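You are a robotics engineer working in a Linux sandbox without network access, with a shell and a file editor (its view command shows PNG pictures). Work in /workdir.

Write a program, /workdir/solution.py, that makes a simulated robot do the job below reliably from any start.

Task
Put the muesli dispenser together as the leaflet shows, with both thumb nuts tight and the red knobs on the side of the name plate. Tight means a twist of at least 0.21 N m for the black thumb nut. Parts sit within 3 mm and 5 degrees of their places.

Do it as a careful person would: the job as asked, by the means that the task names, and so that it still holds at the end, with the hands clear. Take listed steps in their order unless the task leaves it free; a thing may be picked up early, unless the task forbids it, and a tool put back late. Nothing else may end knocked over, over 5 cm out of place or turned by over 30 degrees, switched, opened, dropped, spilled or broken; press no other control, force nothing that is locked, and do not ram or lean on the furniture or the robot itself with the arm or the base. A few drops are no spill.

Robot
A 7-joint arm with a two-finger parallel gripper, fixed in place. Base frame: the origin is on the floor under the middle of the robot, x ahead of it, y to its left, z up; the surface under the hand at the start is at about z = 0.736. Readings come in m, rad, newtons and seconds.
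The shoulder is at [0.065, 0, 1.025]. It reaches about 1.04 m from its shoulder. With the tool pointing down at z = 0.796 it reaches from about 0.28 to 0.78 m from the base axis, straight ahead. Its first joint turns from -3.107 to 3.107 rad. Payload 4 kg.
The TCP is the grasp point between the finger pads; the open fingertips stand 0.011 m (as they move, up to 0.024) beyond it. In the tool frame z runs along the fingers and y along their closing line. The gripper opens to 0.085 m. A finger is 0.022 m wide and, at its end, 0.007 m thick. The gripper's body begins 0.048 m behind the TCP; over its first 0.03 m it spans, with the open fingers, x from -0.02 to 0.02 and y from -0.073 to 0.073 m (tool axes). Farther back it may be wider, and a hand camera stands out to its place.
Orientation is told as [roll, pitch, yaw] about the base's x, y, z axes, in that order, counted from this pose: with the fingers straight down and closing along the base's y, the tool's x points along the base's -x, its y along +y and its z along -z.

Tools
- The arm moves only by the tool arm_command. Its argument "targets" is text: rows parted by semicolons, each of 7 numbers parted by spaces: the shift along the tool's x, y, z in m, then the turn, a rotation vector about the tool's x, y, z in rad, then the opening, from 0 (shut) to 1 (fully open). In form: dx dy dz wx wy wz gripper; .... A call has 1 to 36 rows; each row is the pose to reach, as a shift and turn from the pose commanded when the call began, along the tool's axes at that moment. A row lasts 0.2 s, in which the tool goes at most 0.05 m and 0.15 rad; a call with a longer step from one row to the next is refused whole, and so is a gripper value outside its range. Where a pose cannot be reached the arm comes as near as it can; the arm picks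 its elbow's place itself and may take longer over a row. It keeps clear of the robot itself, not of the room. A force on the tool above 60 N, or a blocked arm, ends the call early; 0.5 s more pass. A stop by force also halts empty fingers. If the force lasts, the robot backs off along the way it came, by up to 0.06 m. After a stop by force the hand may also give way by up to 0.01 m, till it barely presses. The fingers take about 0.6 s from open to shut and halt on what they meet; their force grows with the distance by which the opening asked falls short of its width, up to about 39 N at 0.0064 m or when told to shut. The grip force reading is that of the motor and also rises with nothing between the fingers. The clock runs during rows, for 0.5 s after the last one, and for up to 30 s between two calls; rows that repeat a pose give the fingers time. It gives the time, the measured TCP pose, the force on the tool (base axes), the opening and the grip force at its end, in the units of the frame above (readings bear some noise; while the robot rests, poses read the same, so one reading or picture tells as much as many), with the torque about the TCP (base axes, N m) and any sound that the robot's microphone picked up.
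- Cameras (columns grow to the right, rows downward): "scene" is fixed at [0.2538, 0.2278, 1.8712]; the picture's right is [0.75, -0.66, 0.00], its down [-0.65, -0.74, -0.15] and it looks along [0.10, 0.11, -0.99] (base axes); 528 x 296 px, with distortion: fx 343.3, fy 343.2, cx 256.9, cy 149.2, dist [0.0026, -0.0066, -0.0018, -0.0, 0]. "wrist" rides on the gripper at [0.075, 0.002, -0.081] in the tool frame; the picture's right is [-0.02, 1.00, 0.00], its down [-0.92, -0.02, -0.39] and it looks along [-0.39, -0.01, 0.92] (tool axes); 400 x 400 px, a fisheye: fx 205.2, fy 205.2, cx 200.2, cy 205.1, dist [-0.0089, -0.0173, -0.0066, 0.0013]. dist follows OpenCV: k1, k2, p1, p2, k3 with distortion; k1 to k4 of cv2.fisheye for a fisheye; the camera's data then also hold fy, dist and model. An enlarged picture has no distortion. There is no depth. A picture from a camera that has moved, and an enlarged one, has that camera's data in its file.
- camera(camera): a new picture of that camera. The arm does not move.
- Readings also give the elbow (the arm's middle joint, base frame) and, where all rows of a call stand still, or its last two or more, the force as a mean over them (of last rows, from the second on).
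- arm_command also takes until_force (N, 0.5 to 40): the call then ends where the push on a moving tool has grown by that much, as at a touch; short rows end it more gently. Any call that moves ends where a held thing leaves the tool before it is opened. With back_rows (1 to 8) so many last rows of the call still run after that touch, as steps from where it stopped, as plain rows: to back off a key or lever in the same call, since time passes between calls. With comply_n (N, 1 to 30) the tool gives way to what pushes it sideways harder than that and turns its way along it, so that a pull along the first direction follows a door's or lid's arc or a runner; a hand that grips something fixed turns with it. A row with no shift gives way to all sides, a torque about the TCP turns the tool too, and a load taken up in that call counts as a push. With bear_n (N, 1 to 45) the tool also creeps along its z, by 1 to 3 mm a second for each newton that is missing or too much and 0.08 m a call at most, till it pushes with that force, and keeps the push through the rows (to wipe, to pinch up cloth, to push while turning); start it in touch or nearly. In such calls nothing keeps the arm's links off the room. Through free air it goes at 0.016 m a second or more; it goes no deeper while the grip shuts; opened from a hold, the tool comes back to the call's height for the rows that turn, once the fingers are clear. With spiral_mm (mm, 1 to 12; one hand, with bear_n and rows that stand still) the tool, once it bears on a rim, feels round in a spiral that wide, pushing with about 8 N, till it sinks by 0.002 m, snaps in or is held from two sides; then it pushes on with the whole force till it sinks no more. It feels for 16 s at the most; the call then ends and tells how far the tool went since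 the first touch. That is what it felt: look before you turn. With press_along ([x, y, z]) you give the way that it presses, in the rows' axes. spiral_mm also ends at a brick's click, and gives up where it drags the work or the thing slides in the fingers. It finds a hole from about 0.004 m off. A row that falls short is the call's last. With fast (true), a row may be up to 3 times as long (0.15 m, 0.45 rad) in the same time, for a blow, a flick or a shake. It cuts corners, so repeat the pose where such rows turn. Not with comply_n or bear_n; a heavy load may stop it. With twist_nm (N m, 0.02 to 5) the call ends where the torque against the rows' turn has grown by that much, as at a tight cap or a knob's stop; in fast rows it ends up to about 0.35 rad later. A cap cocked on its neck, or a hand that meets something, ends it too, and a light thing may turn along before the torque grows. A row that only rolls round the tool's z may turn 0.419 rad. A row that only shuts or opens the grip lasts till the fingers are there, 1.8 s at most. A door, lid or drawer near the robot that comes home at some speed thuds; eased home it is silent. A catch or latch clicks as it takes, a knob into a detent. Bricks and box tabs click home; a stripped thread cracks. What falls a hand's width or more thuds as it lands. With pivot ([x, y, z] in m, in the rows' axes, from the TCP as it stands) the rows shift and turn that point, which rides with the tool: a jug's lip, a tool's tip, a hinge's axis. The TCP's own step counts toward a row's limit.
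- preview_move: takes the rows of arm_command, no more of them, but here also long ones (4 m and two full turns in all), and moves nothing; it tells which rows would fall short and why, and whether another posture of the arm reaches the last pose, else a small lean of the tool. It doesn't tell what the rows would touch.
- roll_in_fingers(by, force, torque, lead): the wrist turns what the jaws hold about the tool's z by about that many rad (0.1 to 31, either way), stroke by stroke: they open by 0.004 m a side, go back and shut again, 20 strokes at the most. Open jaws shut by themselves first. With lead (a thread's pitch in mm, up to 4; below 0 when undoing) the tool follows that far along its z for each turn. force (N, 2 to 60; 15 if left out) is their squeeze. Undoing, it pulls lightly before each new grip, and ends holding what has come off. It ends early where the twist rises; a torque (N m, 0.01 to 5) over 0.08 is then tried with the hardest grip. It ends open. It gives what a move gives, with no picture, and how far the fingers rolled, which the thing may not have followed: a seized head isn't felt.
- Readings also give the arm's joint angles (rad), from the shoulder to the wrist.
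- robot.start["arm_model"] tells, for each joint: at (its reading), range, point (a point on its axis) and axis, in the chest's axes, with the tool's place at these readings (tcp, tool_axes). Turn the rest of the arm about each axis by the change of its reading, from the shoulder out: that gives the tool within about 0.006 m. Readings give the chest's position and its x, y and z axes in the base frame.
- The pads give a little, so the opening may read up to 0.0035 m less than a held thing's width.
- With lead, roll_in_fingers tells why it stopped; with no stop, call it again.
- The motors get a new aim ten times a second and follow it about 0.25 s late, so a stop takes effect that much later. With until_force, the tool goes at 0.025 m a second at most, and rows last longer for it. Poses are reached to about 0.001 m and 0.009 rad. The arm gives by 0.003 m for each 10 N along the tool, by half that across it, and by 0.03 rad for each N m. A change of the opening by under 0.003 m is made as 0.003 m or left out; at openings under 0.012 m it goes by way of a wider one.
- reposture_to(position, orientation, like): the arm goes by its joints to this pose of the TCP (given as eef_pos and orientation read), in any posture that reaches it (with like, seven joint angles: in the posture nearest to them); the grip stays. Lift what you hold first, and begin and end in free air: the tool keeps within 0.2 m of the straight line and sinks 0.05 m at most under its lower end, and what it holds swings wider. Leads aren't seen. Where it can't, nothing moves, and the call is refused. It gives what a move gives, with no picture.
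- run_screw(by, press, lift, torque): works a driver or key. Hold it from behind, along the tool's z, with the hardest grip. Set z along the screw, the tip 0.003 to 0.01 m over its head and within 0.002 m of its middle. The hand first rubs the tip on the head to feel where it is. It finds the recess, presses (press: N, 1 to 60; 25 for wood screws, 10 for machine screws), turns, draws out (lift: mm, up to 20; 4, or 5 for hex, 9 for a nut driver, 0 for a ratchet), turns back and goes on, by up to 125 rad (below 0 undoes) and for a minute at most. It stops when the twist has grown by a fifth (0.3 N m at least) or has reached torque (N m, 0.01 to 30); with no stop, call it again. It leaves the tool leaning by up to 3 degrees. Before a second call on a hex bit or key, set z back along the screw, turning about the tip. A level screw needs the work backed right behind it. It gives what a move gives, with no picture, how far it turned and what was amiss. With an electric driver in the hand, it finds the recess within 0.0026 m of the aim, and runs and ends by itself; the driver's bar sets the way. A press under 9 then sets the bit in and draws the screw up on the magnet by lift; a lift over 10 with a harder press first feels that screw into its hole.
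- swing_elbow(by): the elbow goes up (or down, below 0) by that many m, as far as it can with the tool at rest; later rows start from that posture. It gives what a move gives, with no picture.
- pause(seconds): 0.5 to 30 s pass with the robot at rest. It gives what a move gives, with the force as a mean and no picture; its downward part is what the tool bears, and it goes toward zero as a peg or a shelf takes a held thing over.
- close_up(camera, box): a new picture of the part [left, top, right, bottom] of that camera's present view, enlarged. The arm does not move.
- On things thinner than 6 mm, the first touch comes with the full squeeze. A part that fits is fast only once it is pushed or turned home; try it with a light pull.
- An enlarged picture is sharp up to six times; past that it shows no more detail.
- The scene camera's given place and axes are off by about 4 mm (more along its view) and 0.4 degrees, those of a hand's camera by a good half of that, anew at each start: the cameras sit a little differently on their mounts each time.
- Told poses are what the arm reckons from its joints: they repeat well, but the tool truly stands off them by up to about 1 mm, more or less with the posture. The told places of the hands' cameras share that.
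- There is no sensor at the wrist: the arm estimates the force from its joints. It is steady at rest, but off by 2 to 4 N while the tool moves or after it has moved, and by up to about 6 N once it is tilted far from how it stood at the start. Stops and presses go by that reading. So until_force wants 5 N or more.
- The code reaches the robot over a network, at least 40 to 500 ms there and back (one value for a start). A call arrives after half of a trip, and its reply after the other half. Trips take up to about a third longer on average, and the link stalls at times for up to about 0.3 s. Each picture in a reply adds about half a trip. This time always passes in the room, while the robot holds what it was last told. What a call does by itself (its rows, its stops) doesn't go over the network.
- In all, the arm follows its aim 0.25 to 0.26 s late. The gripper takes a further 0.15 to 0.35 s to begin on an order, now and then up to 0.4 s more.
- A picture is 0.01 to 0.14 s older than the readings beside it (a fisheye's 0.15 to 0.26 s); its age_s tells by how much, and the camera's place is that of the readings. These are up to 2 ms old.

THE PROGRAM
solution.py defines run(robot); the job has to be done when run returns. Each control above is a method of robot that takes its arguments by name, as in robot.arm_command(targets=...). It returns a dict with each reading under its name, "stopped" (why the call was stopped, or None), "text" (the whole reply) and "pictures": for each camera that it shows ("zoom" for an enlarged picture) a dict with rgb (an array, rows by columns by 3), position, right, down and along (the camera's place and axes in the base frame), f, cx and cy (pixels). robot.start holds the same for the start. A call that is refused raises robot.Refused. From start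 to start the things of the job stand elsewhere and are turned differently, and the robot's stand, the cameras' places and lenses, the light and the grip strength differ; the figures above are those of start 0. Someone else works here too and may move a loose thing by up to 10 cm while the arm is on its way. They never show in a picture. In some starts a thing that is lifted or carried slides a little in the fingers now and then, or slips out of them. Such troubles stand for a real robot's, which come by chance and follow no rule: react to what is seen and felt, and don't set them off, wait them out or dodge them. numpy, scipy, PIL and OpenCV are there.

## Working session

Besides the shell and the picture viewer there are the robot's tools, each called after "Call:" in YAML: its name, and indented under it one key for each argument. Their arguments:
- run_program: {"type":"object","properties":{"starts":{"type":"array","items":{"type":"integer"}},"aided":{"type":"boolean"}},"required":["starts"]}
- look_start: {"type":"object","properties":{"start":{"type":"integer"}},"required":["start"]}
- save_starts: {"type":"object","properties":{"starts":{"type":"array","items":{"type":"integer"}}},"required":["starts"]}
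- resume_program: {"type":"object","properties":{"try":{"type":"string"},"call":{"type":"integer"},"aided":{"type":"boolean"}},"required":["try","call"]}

Start 0 reads:
time: 0.0
eef_pos: [0.0317, 0.4305, 0.9974]
orientation: [0.0, 0.0, 0.002]
wrist_force: [0.0, 0.0, 0.0]
torque: [0.0, 0.0, 0.0]
gripper_width: 0.0853
gripper_force: 0.0
joint angles: [1.634, 0.337, 0.002, 1.609, 0.0, 1.196, 1.51]
elbow: [0.0569, 0.139, 1.4219]
chest position: [0.0, -0.0001, 1.0248]
chest axes: [[1.0, 0.0004, 0.0], [-0.0004, 1.0, 0.0], [0.0, 0.0, 1.0]]
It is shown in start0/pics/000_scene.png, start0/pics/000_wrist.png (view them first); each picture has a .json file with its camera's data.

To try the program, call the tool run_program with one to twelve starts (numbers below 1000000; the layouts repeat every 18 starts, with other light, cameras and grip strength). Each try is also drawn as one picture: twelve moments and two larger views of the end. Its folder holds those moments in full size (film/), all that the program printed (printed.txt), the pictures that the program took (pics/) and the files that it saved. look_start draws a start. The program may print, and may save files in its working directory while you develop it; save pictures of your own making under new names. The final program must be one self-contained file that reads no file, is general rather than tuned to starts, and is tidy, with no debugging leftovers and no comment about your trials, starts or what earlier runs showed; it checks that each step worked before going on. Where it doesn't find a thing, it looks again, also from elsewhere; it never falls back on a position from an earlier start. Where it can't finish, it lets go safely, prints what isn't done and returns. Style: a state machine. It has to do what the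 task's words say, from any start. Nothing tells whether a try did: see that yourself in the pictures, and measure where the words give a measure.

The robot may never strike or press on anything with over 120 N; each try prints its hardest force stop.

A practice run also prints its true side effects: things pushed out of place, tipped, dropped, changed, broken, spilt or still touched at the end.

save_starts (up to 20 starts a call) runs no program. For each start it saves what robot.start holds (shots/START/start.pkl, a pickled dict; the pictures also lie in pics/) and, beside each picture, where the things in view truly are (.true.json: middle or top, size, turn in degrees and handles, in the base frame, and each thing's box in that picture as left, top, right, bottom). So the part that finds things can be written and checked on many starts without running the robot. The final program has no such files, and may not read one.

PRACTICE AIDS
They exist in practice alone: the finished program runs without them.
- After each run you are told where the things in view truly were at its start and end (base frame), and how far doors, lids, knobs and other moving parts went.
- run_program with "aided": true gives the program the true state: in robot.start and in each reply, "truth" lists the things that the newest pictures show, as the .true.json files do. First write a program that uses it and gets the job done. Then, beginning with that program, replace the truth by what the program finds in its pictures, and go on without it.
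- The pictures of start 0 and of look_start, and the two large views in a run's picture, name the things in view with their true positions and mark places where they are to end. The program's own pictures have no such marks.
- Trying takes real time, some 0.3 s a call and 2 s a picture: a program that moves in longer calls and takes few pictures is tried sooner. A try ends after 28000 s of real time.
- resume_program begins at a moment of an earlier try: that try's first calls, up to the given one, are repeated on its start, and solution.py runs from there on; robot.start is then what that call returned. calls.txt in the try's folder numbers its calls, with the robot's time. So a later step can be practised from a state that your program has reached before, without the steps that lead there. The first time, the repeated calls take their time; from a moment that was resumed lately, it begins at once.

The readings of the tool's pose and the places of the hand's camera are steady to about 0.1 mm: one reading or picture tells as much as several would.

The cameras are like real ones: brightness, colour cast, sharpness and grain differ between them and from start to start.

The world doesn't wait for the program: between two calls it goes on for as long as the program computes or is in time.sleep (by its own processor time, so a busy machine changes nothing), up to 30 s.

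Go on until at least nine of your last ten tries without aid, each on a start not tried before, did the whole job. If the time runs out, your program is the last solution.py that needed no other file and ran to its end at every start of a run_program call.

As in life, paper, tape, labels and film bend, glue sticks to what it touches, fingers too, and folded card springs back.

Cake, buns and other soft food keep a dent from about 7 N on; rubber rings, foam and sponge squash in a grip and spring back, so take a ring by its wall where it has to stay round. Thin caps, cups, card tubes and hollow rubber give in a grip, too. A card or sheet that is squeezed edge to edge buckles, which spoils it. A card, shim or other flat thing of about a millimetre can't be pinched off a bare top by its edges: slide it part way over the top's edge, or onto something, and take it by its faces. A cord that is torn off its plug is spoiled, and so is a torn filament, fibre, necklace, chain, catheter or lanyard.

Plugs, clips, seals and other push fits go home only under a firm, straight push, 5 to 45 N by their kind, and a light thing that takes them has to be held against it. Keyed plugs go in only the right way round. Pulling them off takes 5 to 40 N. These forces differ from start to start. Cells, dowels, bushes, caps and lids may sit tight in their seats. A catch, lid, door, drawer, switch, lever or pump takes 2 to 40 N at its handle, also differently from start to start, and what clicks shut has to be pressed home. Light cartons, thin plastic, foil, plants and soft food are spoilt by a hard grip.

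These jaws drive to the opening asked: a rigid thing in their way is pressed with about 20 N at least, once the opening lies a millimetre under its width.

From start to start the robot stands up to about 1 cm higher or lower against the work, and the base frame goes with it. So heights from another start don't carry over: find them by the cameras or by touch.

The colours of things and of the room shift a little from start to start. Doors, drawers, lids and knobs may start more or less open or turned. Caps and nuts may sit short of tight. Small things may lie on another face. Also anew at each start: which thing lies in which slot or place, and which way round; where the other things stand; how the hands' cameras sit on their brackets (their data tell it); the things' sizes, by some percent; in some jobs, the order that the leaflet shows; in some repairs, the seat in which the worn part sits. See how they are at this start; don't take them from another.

View /workdir/start0/pics/000_scene.png

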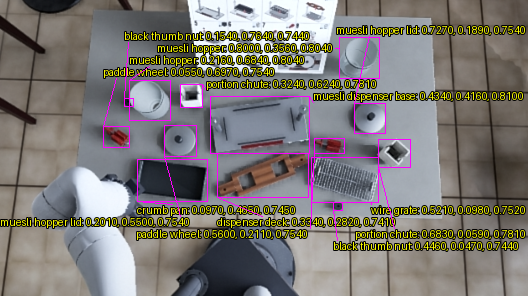

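View /workdir/start0/pics/000_wrist.png

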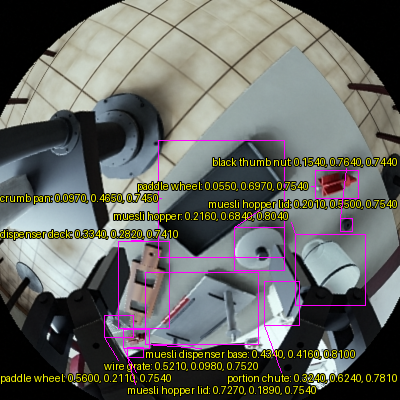

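```bash
cd /workdir; ls -laR . | head -50; cat start0/pics/*.json; nproc; free -g; python3 -V
```

```text
.:
total 16
drwxr-xr-x  4 agent agent 4096 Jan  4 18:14 .
drwxr-xr-x 22 root  root  4096 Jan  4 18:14 ..
drwxr-xr-x  2 agent agent 4096 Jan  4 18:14 pics
drwxr-xr-x  3 agent agent 4096 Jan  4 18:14 start0

./pics:
total 8
drwxr-xr-x 2 agent agent 4096 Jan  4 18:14 .
drwxr-xr-x 4 agent agent 4096 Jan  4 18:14 ..

./start0:
total 12
drwxr-xr-x 3 agent agent 4096 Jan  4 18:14 .
drwxr-xr-x 4 agent agent 4096 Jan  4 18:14 ..
drwxr-xr-x 2 agent agent 4096 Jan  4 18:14 pics

./start0/pics:
total 472
drwxr-xr-x 2 agent agent   4096 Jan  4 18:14 .
drwxr-xr-x 3 agent agent   4096 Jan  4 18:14 ..
-rw-r--r-- 1 agent agent    273 Jan  1  1970 000_scene.json
-rw-r--r-- 1 agent agent 225348 Jan  1  1970 000_scene.png
-rw-r--r-- 1 agent agent    277 Jan  1  1970 000_wrist.json
-rw-r--r-- 1 agent agent 235384 Jan  1  1970 000_wrist.png
{"position": [0.2538, 0.2278, 1.8712], "right": [0.7504, -0.661, 0.0], "down": [-0.6536, -0.742, -0.1491], "along": [0.0985, 0.1119, -0.9888], "f": 343.3, "cx": 256.9, "cy": 149.2, "fy": 343.2, "dist": [0.0026, -0.0066, -0.0018, -0.0, 0], "model": "radial", "age_s": 0.043}{"position": [-0.0457, 0.4319, 1.0777], "right": [0.0225, 0.9998, -0.0008], "down": [0.9218, -0.0205, 0.387], "along": [0.3869, -0.0095, -0.922], "f": 205.2, "cx": 200.2, "cy": 205.1, "fy": 205.2, "dist": [-0.0089, -0.0173, -0.0066, 0.0013], "model": "fisheye", "age_s": 0.243}2
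               total        used        free      shared  buff/cache   available
Mem:               3           0           3           0           0           3
Swap:              0           0           0
Python 3.13.15
```

Call:
save_starts:
  starts: [0,1,2,3,4,5,6,7,8,9,10,11,12,13,14,15,16,17]

```text
shots/0: start.pkl, pics/000_scene.true.json, pics/000_wrist.true.json
shots/1: start.pkl, pics/000_scene.true.json, pics/000_wrist.true.json
shots/2: start.pkl, pics/000_scene.true.json, pics/000_wrist.true.json
shots/3: start.pkl, pics/000_scene.true.json, pics/000_wrist.true.json
shots/4: start.pkl, pics/000_scene.true.json, pics/000_wrist.true.json
shots/5: start.pkl, pics/000_scene.true.json, pics/000_wrist.true.json
shots/6: start.pkl, pics/000_scene.true.json, pics/000_wrist.true.json
shots/7: start.pkl, pics/000_scene.true.json, pics/000_wrist.true.json
shots/8: start.pkl, pics/000_scene.true.json, pics/000_wrist.true.json
shots/9: start.pkl, pics/000_scene.true.json, pics/000_wrist.true.json
shots/10: start.pkl, pics/000_scene.true.json, pics/000_wrist.true.json
shots/11: start.pkl, pics/000_scene.true.json, pics/000_wrist.true.json
shots/12: start.pkl, pics/000_scene.true.json, pics/000_wrist.true.json
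shots/13: start.pkl, pics/000_scene.true.json, pics/000_wrist.true.json
shots/14: start.pkl, pics/000_scene.true.json, pics/000_wrist.true.json
shots/15: start.pkl, pics/000_scene.true.json, pics/000_wrist.true.json
shots/16: start.pkl, pics/000_scene.true.json, pics/000_wrist.true.json
shots/17: start.pkl, pics/000_scene.true.json, pics/000_wrist.true.json
```

Call:
look_start:
  start: 1

```text
time: 0.0
eef_pos: [0.1572, 0.4322, 1.0322]
orientation: [0.0, 0.0, 0.0]
wrist_force: [0.0, 0.0, 0.0]
torque: [0.0, 0.0, 0.0]
gripper_width: 0.0852
gripper_force: 0.3
joint angles: [1.356, 0.335, 0.012, 1.494, -0.005, 1.312, 1.799]
elbow: [0.0948, 0.1339, 1.422]
chest position: [-0.0, 0.0002, 1.0249]
chest axes: [[1.0, -0.0003, 0.0], [0.0003, 1.0, 0.0], [0.0, 0.0, 1.0]]
pictures: runs/002_start1/pics/000_scene.png, runs/002_start1/pics/000_wrist.png
```

```bash
cd /workdir; ls -R shots/0 runs; python3 -m json.tool shots/0/pics/000_scene.true.json | tr -d ' \n' ; echo; python3 -c "
import pickle
d=pickle.load(open('shots/0/start.pkl','rb'))
for k,v in d.items():
    if k=='pictures':
        for c,p in v.items(): print(c,{a:(b if a!='rgb' else b.shape) for a,b in p.items()})
    else: print(k,v)
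"; pip list 2>/dev/null
```

```text
runs:
002_start1

runs/002_start1:
pics

runs/002_start1/pics:
000_scene.json
000_scene.png
000_wrist.json
000_wrist.png

shots/0:
pics
start.pkl

shots/0/pics:
000_scene.json
000_scene.png
000_scene.true.json
000_wrist.json
000_wrist.png
000_wrist.true.json
{"time_s":0.0,"things":[{"name":"mueslidispenserbase","centre":[0.434,0.416,0.81],"size":[0.309,0.15,0.148],"yaw":-33.0,"tilt":0,"foot_top_z":[0.736,0.883],"box":[210,96,309,153]},{"name":"crumbpan","centre":[0.097,0.465,0.745],"size":[0.219,0.11,0.018],"yaw":-49.0,"tilt":0,"foot_top_z":[0.736,0.754],"box":[137,159,207,201]},{"name":"wiregrate","centre":[0.521,0.098,0.752],"size":[0.207,0.098,0.032],"yaw":-58.0,"tilt":0,"foot_top_z":[0.736,0.768],"box":[311,157,378,202]},{"name":"dispenserdeck","centre":[0.334,0.282,0.741],"size":[0.305,0.076,0.01],"yaw":160.0,"tilt":0,"foot_top_z":[0.736,0.746],"box":[217,153,308,197]},{"name":"portionchute","centre":[0.324,0.624,0.781],"size":[0.058,0.058,0.09],"yaw":-127.0,"tilt":0,"foot_top_z":[0.736,0.826],"box":[180,84,202,107]},{"name":"paddlewheel","centre":[0.055,0.697,0.754],"size":[0.041,0.098,0.037],"yaw":-166.0,"tilt":0,"foot_top_z":[0.736,0.773],"box":[103,126,129,147]},{"name":"mueslihopper","centre":[0.216,0.684,0.804],"size":[0.1,0.1,0.136],"yaw":-48.0,"tilt":0,"foot_top_z":[0.736,0.871],"box":[129,80,170,120]},{"name":"mueslihopperlid","centre":[0.201,0.55,0.754],"size":[0.104,0.104,0.036],"yaw":-2.0,"tilt":0,"foot_top_z":[0.736,0.772],"box":[164,125,196,156]},{"name":"portionchute","centre":[0.683,0.059,0.781],"size":[0.058,0.058,0.09],"yaw":-175.0,"tilt":0,"foot_top_z":[0.736,0.826],"box":[378,139,410,167]},{"name":"paddlewheel","centre":[0.56,0.211,0.754],"size":[0.041,0.098,0.037],"yaw":-144.0,"tilt":0,"foot_top_z":[0.736,0.773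],"box":[314,138,344,153]},{"name":"mueslihopper","centre":[0.8,0.356,0.804],"size":[0.1,0.1,0.136],"yaw":71.0,"tilt":0,"foot_top_z":[0.736,0.871],"box":[339,37,379,78]},{"name":"mueslihopperlid","centre":[0.727,0.189,0.754],"size":[0.104,0.104,0.036],"yaw":24.0,"tilt":0,"foot_top_z":[0.736,0.772],"box":[354,103,385,133]},{"name":"blackthumbnut","centre":[0.154,0.764,0.744],"size":[0.028,0.028,0.016],"yaw":10.0,"tilt":0,"foot_top_z":[0.736,0.752],"box":[124,98,133,106]},{"name":"blackthumbnut","centre":[0.446,0.047,0.744],"size":[0.028,0.028,0.016],"yaw":-69.0,"tilt":0,"foot_top_z":[0.736,0.752],"box":[333,202,342,210]}]}
stopped None
text time: 0.0
eef_pos: [0.0317, 0.4305, 0.9974]
orientation: [0.0, 0.0, 0.002]
wrist_force: [0.0, 0.0, 0.0]
torque: [0.0, 0.0, 0.0]
gripper_width: 0.0853
gripper_force: 0.0
joint angles: [1.634, 0.337, 0.002, 1.609, 0.0, 1.196, 1.51]
elbow: [0.0569, 0.139, 1.4219]
chest position: [0.0, -0.0001, 1.0248]
chest axes: [[1.0, 0.0004, 0.0], [-0.0004, 1.0, 0.0], [0.0, 0.0, 1.0]]
time 0.0
eef_pos [0.0317, 0.4305, 0.9974]
orientation [0.0, 0.0, 0.002]
wrist_force [0.0, 0.0, 0.0]
torque [0.0, 0.0, 0.0]
gripper_width 0.0853
gripper_force 0.0
joint angles [1.634, 0.337, 0.002, 1.609, 0.0, 1.196, 1.51]
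elbow [0.0569, 0.139, 1.4219]
chest position [0.0, -0.0001, 1.0248]
chest axes [[1.0, 0.0004, 0.0], [-0.0004, 1.0, 0.0], [0.0, 0.0, 1.0]]
scene {'position': array([0.2538, 0.2278, 1.8712]), 'right': array([ 0.7504, -0.661 ,  0.    ]), 'down': array([-0.6536, -0.742 , -0.1491]), 'along': array([ 0.0985,  0.1119, -0.9888]), 'f': 343.3, 'cx': 256.9, 'cy': 149.2, 'fy': 343.2, 'dist': array([ 0.0026, -0.0066, -0.0018, -0.    ,  0.    ]), 'model': 'radial', 'age_s': 0.043, 'rgb': (296, 528, 3)}
wrist {'position': array([-0.0457,  0.4319,  1.0777]), 'right': array([ 2.250e-02,  9.998e-01, -8.000e-04]), 'down': array([ 0.9218, -0.0205,  0.387 ]), 'along': array([ 0.3869, -0.0095, -0.922 ]), 'f': 205.2, 'cx': 200.2, 'cy': 205.1, 'fy': 205.2, 'dist': array([-0.0089, -0.0173, -0.0066,  0.0013]), 'model': 'fisheye', 'age_s': 0.243, 'rgb': (400, 400, 3)}
arm_model {'at': [1.63398, 0.33632, 0.00209, 1.60954, -0.00087, 1.1959, 1.51041], 'range': [[-3.05433, 3.05433], [-2.19911, 2.19911], [-3.05433, 3.05433], [0.03491, 2.53073], [-3.05433, 3.05433], [-2.04204, 2.04204], [-3.05433, 3.05433]], 'point': [[0.06, 0.0, -0.1284], [0.0654, 0.0003, 0.0], [0.0673, 0.07, 0.1986], [0.0566, 0.1389, 0.3972], [0.0384, 0.3321, 0.3209], [0.0322, 0.4305, 0.2821], [0.032, 0.4304, 0.1146]], 'axis': [[0.0, 0.0, 1.0], [-0.998, -0.0632, 0.0], [0.0209, -0.3293, -0.944], [-0.9981, -0.0613, -0.0007], [0.0568, -0.9288, 0.3662], [-0.9981, -0.061, 0.0001], [0.0001, 0.0001, 1.0]], 'slides': [False, False, False, False, False, False, False], 'tcp': [0.032, 0.4304, -0.0274], 'tool_axes': [[-1.0, -0.0006, 0.0001], [-0.0006, 1.0, -0.0001], [-0.0001, -0.0001, -1.0]]}
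```

View /workdir/runs/002_start1/pics/000_scene.png

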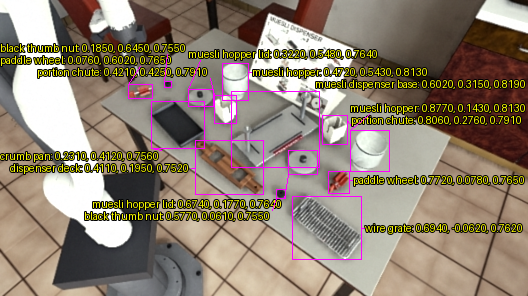

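View /workdir/tmp/m0.png

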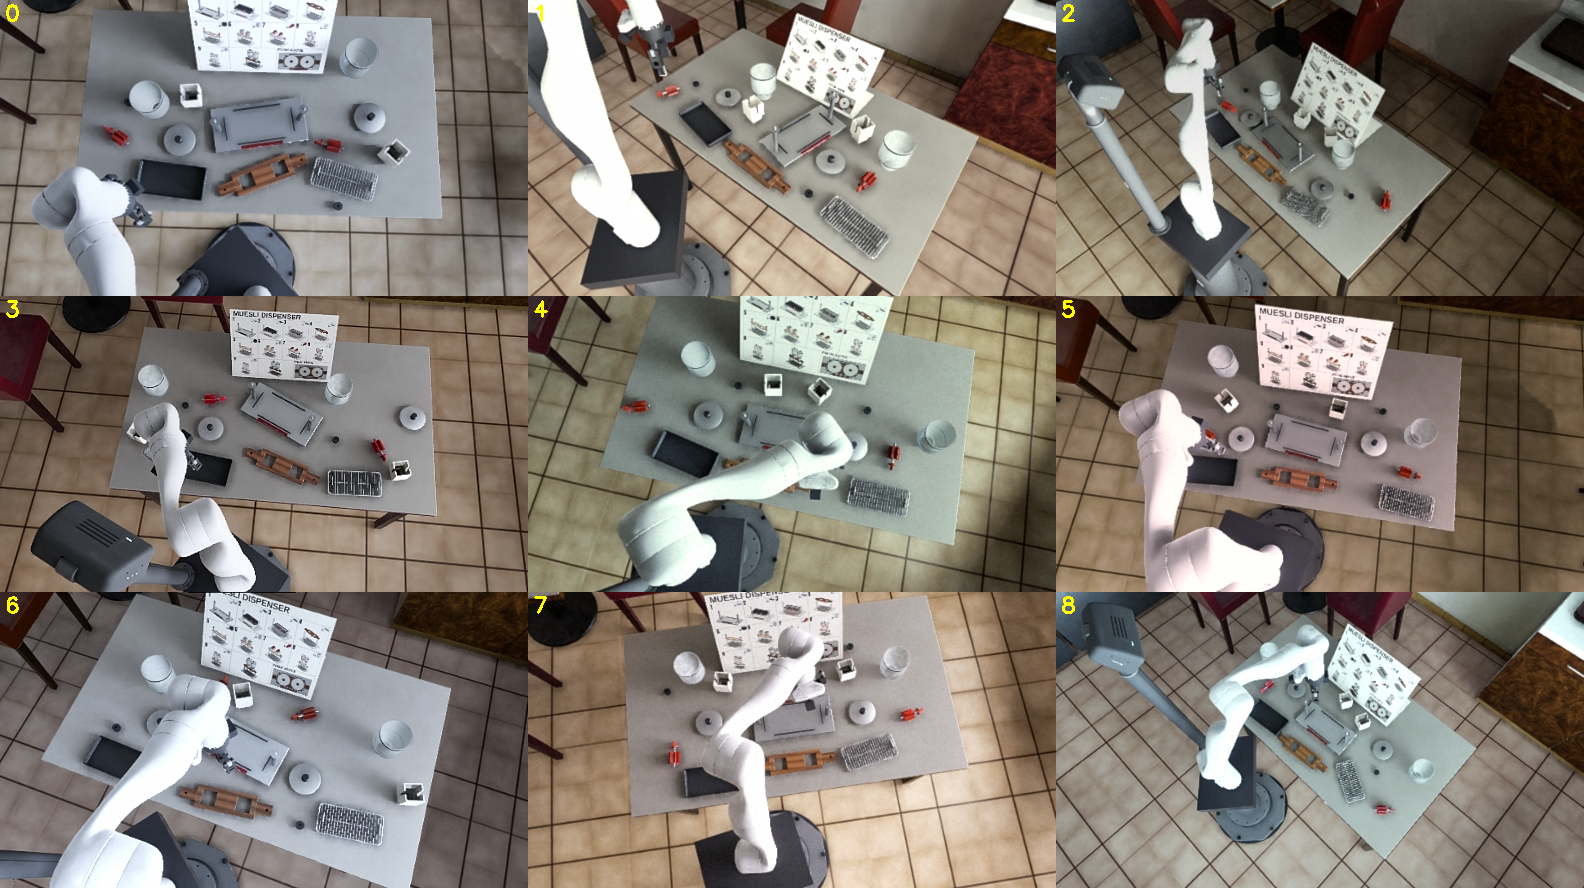

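View /workdir/tmp/m1.png

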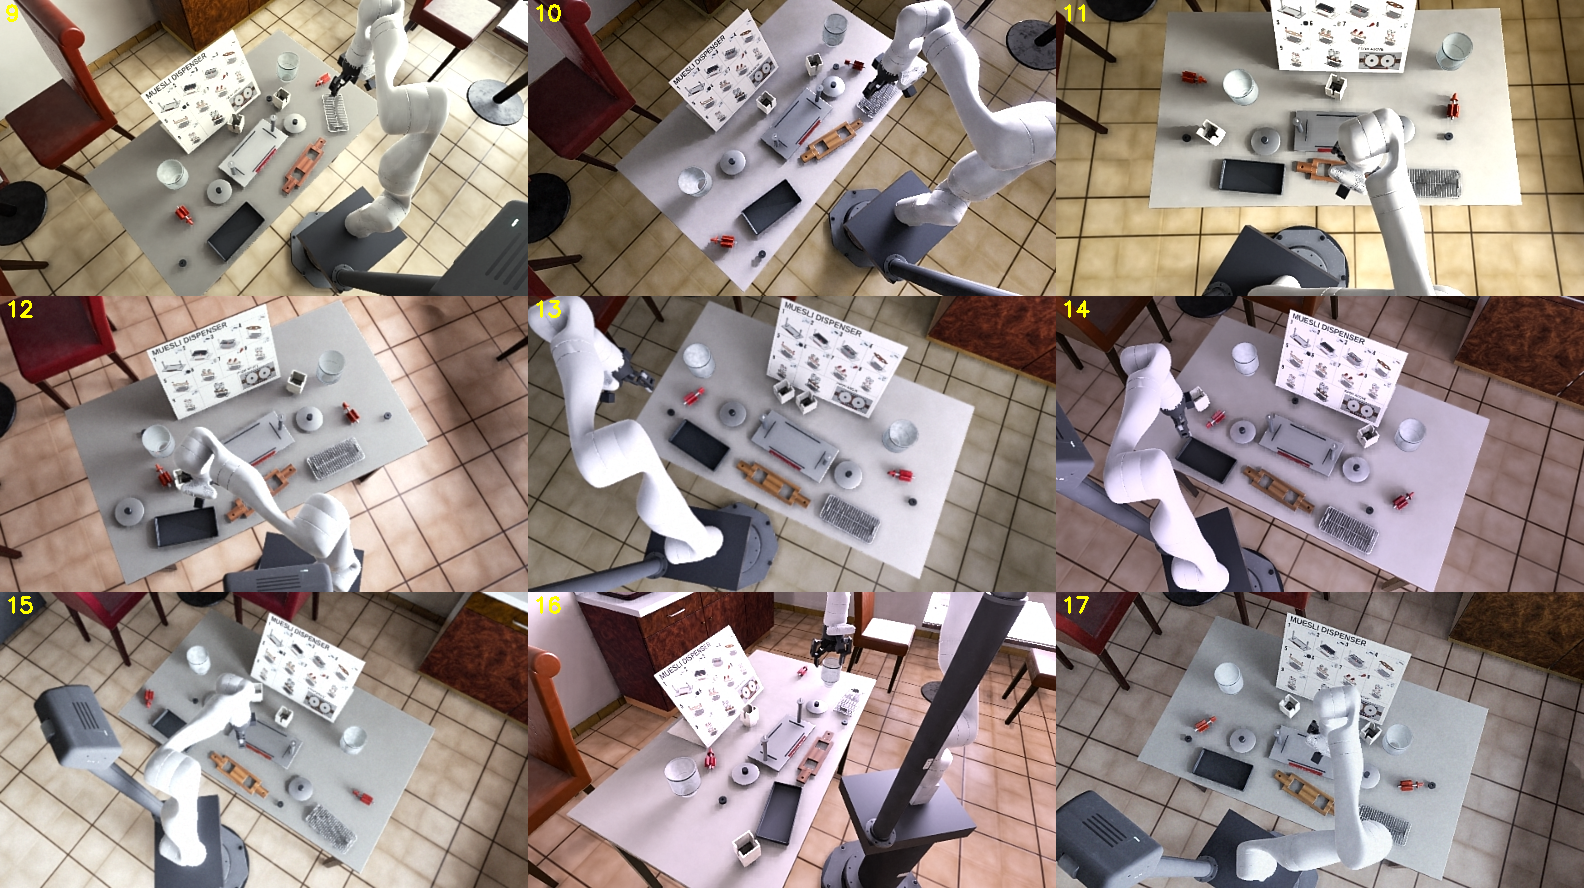

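```bash
cd /workdir; python3 -c "
import json
for s in (7,8,17):
    t=json.load(open(f'shots/{s}/pics/000_scene.true.json'))['things']
    for x in t: print(s,x)
" | grep -v -E "hopper|chute|wheel|nut|grate|pan|deck"
cat > solution.py <<'E'
import json
def run(robot):
    print(robot.start.keys())
    print(robot.start.get('truth'))
    for box in ([195,5,340,110],[198,15,270,65],[265,20,337,70],[198,55,270,105],[260,58,332,108]):
        r=robot.close_up(camera='scene',box=box)
        p=r['pictures']['zoom']
        print({a:(b if a!='rgb' else b.shape) for a,b in p.items()})
        print(r['text'])
    for box in ([200,110,300,180],[195,160,290,205],[315,180,385,230],[340,115,390,160],[260,95,300,130],[335,160,370,190],[300,130,340,165]):
        r=robot.close_up(camera='scene',box=box)
        print(r.get('time'),r['pictures']['zoom']['rgb'].shape)
E
```

```text
7 {'name': 'muesli dispenser base', 'centre': [0.475, -0.234, 0.801], 'size': [0.287, 0.139, 0.137], 'yaw': 80.0, 'tilt': 0, 'foot_top_z': [0.733, 0.87], 'box': [225, 103, 307, 150]}
7 {'name': 'muesli dispenser leaflet', 'centre': [0.783, -0.28, 0.875], 'size': [0.449, 0.206, 0.284], 'yaw': -99.0, 'tilt': 0, 'foot_top_z': [0.733, 1.017], 'box': [176, -15, 315, 82]}
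8 {'name': 'muesli dispenser base', 'centre': [0.522, 0.229, 0.809], 'size': [0.289, 0.14, 0.138], 'yaw': -45.0, 'tilt': 0, 'foot_top_z': [0.74, 0.878], 'box': [239, 108, 301, 163]}
8 {'name': 'muesli dispenser leaflet', 'centre': [0.759, 0.438, 0.876], 'size': [0.43, 0.197, 0.272], 'yaw': -48.0, 'tilt': 0, 'foot_top_z': [0.74, 1.012], 'box': [272, 31, 365, 135]}
17 {'name': 'muesli dispenser base', 'centre': [0.496, 0.062, 0.818], 'size': [0.296, 0.143, 0.141], 'yaw': -79.0, 'tilt': 0, 'foot_top_z': [0.748, 0.889], 'box': [213, 133, 278, 188]}
17 {'name': 'muesli dispenser leaflet', 'centre': [0.805, 0.123, 0.891], 'size': [0.453, 0.208, 0.286], 'yaw': -81.0, 'tilt': 0, 'foot_top_z': [0.748, 1.034], 'box': [220, 20, 356, 133]}
```

Call:
run_program:
  starts: [5]
  aided: true

```text
start 5: the program ran to its end; ended at 3 s after 12 calls; force stops 0; side effects: none; picture: runs/003_start5/film.png
truly, at the start (base frame, m): muesli dispenser base middle [0.512, 0.026, 0.809], turned -86.0 degrees; crumb pan middle [0.276, 0.331, 0.747], turned 105.0 degrees; wire grate middle [0.412, -0.406, 0.754], turned 95.0 degrees; dispenser deck middle [0.359, -0.002, 0.743], turned -79.0 degrees; portion chute middle [0.544, 0.361, 0.781], turned 154.0 degrees; paddle wheel middle [0.4, 0.402, 0.756], turned 168.0 degrees; muesli hopper middle [0.678, 0.421, 0.803], turned -132.0 degrees; muesli hopper lid middle [0.43, 0.265, 0.756], turned -78.0 degrees; portion chute middle [0.658, -0.053, 0.781], turned -176.0 degrees; paddle wheel middle [0.518, -0.382, 0.756], turned 0.0 degrees; muesli hopper middle [0.655, -0.364, 0.803], turned 16.0 degrees; muesli hopper lid middle [0.586, -0.227, 0.756], turned -71.0 degrees; black thumb nut middle [0.6,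 0.182, 0.746], turned 9.0 degrees; black thumb nut middle [0.723, -0.223, 0.746], turned -176.0 degrees
truly, at the end (base frame, m): muesli dispenser base middle [0.512, 0.026, 0.809], turned -86.0 degrees; crumb pan middle [0.276, 0.331, 0.747], turned 105.0 degrees; wire grate middle [0.412, -0.406, 0.754], turned 95.0 degrees; dispenser deck middle [0.359, -0.002, 0.743], turned -79.0 degrees; portion chute middle [0.544, 0.361, 0.781], turned 154.0 degrees; paddle wheel middle [0.4, 0.402, 0.756], turned 168.0 degrees; muesli hopper middle [0.678, 0.421, 0.803], turned -132.0 degrees; muesli hopper lid middle [0.43, 0.265, 0.756], turned -78.0 degrees; portion chute middle [0.658, -0.053, 0.781], turned -176.0 degrees; paddle wheel middle [0.518, -0.382, 0.756], turned 0.0 degrees; muesli hopper middle [0.655, -0.364, 0.803], turned 16.0 degrees; muesli hopper lid middle [0.586, -0.227, 0.756], turned -71.0 degrees; black thumb nut middle [0.6, 0.182, 0.746], turned 9.0 degrees; black thumb nut middle [0.723, -0.223, 0.746], turned -176.0 degrees
, -0.053, 0.781], 'size': [0.055, 0.055, 0.085], 'yaw': -176.0, 'tilt': 0, 'foot_top_z': [0.739, 0.824]}, {'name': 'paddle wheel', 'centre': [0.518, -0.382, 0.756], 'size': [0.039, 0.093, 0.035], 'yaw': 0.0, 'tilt': 0, 'foot_top_z': [0.739, 0.774]}, {'name': 'muesli hopper', 'centre': [0.655, -0.364, 0.803], 'size': [0.095, 0.095, 0.129], 'yaw': 16.0, 'tilt': 0, 'foot_top_z': [0.739, 0.868]}, {'name': 'muesli hopper lid', 'centre': [0.586, -0.227, 0.756], 'size': [0.099, 0.099, 0.034], 'yaw': -71.0, 'tilt': 0, 'foot_top_z': [0.739, 0.773]}, {'name': 'black thumb nut', 'centre': [0.6, 0.182, 0.746], 'size': [0.027, 0.027, 0.015], 'yaw': 9.0, 'tilt': 0, 'foot_top_z': [0.739, 0.754]}, {'name': 'black thumb nut', 'centre':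 [0.723, -0.223, 0.746], 'size': [0.027, 0.027, 0.015], 'yaw': -176.0, 'tilt': 0, 'foot_top_z': [0.739, 0.754]}]
{'position': array([ 0.264 , -0.0885,  1.9246]), 'right': array([ 0.3342, -0.9425,  0.    ]), 'down': array([-0.9185, -0.3257, -0.2243]), 'along': array([ 0.2114,  0.075 , -0.9745]), 'f': 879.3, 'cx': 231.8, 'cy': 390.4, 'age_s': 0.053, 'rgb': (296, 528, 3)}
2.85 times; it has an f, cx and cy of its own
{'position': array([ 0.264 , -0.0885,  1.9246]), 'right': array([ 0.3342, -0.9425,  0.    ]), 'down': array([-0.9185, -0.3257, -0.2243]), 'along': array([ 0.2114,  0.075 , -0.9745]), 'f': 1851.7, 'cx': 395.8, 'cy': 763.6, 'age_s': 0.049, 'rgb': (296, 528, 3)}
5.99 times; it has an f, cx and cy of its own
{'position': array([ 0.264 , -0.0885,  1.9246]), 'right': array([ 0.3342, -0.9425,  0.    ]), 'down': array([-0.9185, -0.3257, -0.2243]), 'along': array([ 0.2114,  0.075 , -0.9745]), 'f': 1845.5, 'cx': -2.8, 'cy': 731.7, 'age_s': 0.044, 'rgb': (296, 528, 3)}
5.97 times; it has an f, cx and cy of its own
{'position': array([ 0.264 , -0.0885,  1.9246]), 'right': array([ 0.3342, -0.9425,  0.    ]), 'down': array([-0.9185, -0.3257, -0.2243]), 'along': array([ 0.2114,  0.075 , -0.9745]), 'f': 1836.2, 'cx': 394.9, 'cy': 523.2, 'age_s': 0.04, 'rgb': (296, 528, 3)}
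5.94 times; it has an f, cx and cy of its own
{'position': array([ 0.264 , -0.0885,  1.9246]), 'right': array([ 0.3342, -0.9425,  0.    ]), 'down': array([-0.9185, -0.3257, -0.2243]), 'along': array([ 0.2114,  0.075 , -0.9745]), 'f': 1833.3, 'cx': 27.8, 'cy': 504.6, 'age_s': 0.036, 'rgb': (296, 528, 3)}
5.93 times; it has an f, cx and cy of its own
None (296, 528, 3)
None (296, 528, 3)
None (296, 528, 3)
None (296, 528, 3)
None (296, 528, 3)
None (296, 528, 3)
None (296, 528, 3)
```

```bash
cd /workdir; ls -R runs/003_start5; cat runs/003_start5/calls.txt; cat > mont.py <<'E'
import sys,cv2,numpy as np,os
def mont(files,out,cols=3,scale=1.0,label=True):
    ims=[]
    for f in files:
        im=cv2.imread(f) if isinstance(f,str) else f
        if scale!=1: im=cv2.resize(im,None,fx=scale,fy=scale,interpolation=cv2.INTER_CUBIC if scale>1 else cv2.INTER_AREA)
        im=im.copy()
        if label and isinstance(f,str): cv2.putText(im,os.path.basename(f)[:-4],(3,14),0,0.45,(0,255,255),1)
        ims.append(im)
    h=max(i.shape[0] for i in ims);w=max(i.shape[1] for i in ims)
    rows=(len(ims)+cols-1)//cols
    M=np.zeros((rows*h,min(cols,len(ims))*w,3),np.uint8)
    for k,i in enumerate(ims): M[k//cols*h:k//cols*h+i.shape[0],k%cols*w:k%cols*w+i.shape[1]]=i
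    cv2.imwrite(out,M)
if __name__=='__main__':
    mont(sys.argv[4:],sys.argv[1],int(sys.argv[2]),float(sys.argv[3]))
E
python3 mont.py tmp/a.png 2 1.7 $(ls runs/003_start5/pics/*zoom.png | sed -n 2,5p); python3 mont.py tmp/b.png 3 1.2 $(ls runs/003_start5/pics/*zoom.png | sed -n '1p;6,12p')
```

```text
runs/003_start5:
calls.txt
film
film.png
pics
printed.txt
solution.py

runs/003_start5/film:
00_0s.png
01_0s.png
02_0s.png
03_0s.png
04_0s.png
05_0s.png
06_3s.png
07_3s.png
08_3s.png
09_3s.png
10_3s.png
11_3s.png

runs/003_start5/pics:
000_scene.json
000_scene.png
000_wrist.json
000_wrist.png
001_zoom.json
001_zoom.png
002_zoom.json
002_zoom.png
003_zoom.json
003_zoom.png
004_zoom.json
004_zoom.png
005_zoom.json
005_zoom.png
006_zoom.json
006_zoom.png
007_zoom.json
007_zoom.png
008_zoom.json
008_zoom.png
009_zoom.json
009_zoom.png
010_zoom.json
010_zoom.png
011_zoom.json
011_zoom.png
012_zoom.json
012_zoom.png
1 0.1 s close_up
2 0.3 s close_up
3 0.6 s close_up
4 0.8 s close_up
5 1.0 s close_up
6 1.2 s close_up
7 1.5 s close_up
8 1.7 s close_up
9 1.9 s close_up
10 2.1 s close_up
11 2.4 s close_up
12 2.6 s close_up
```

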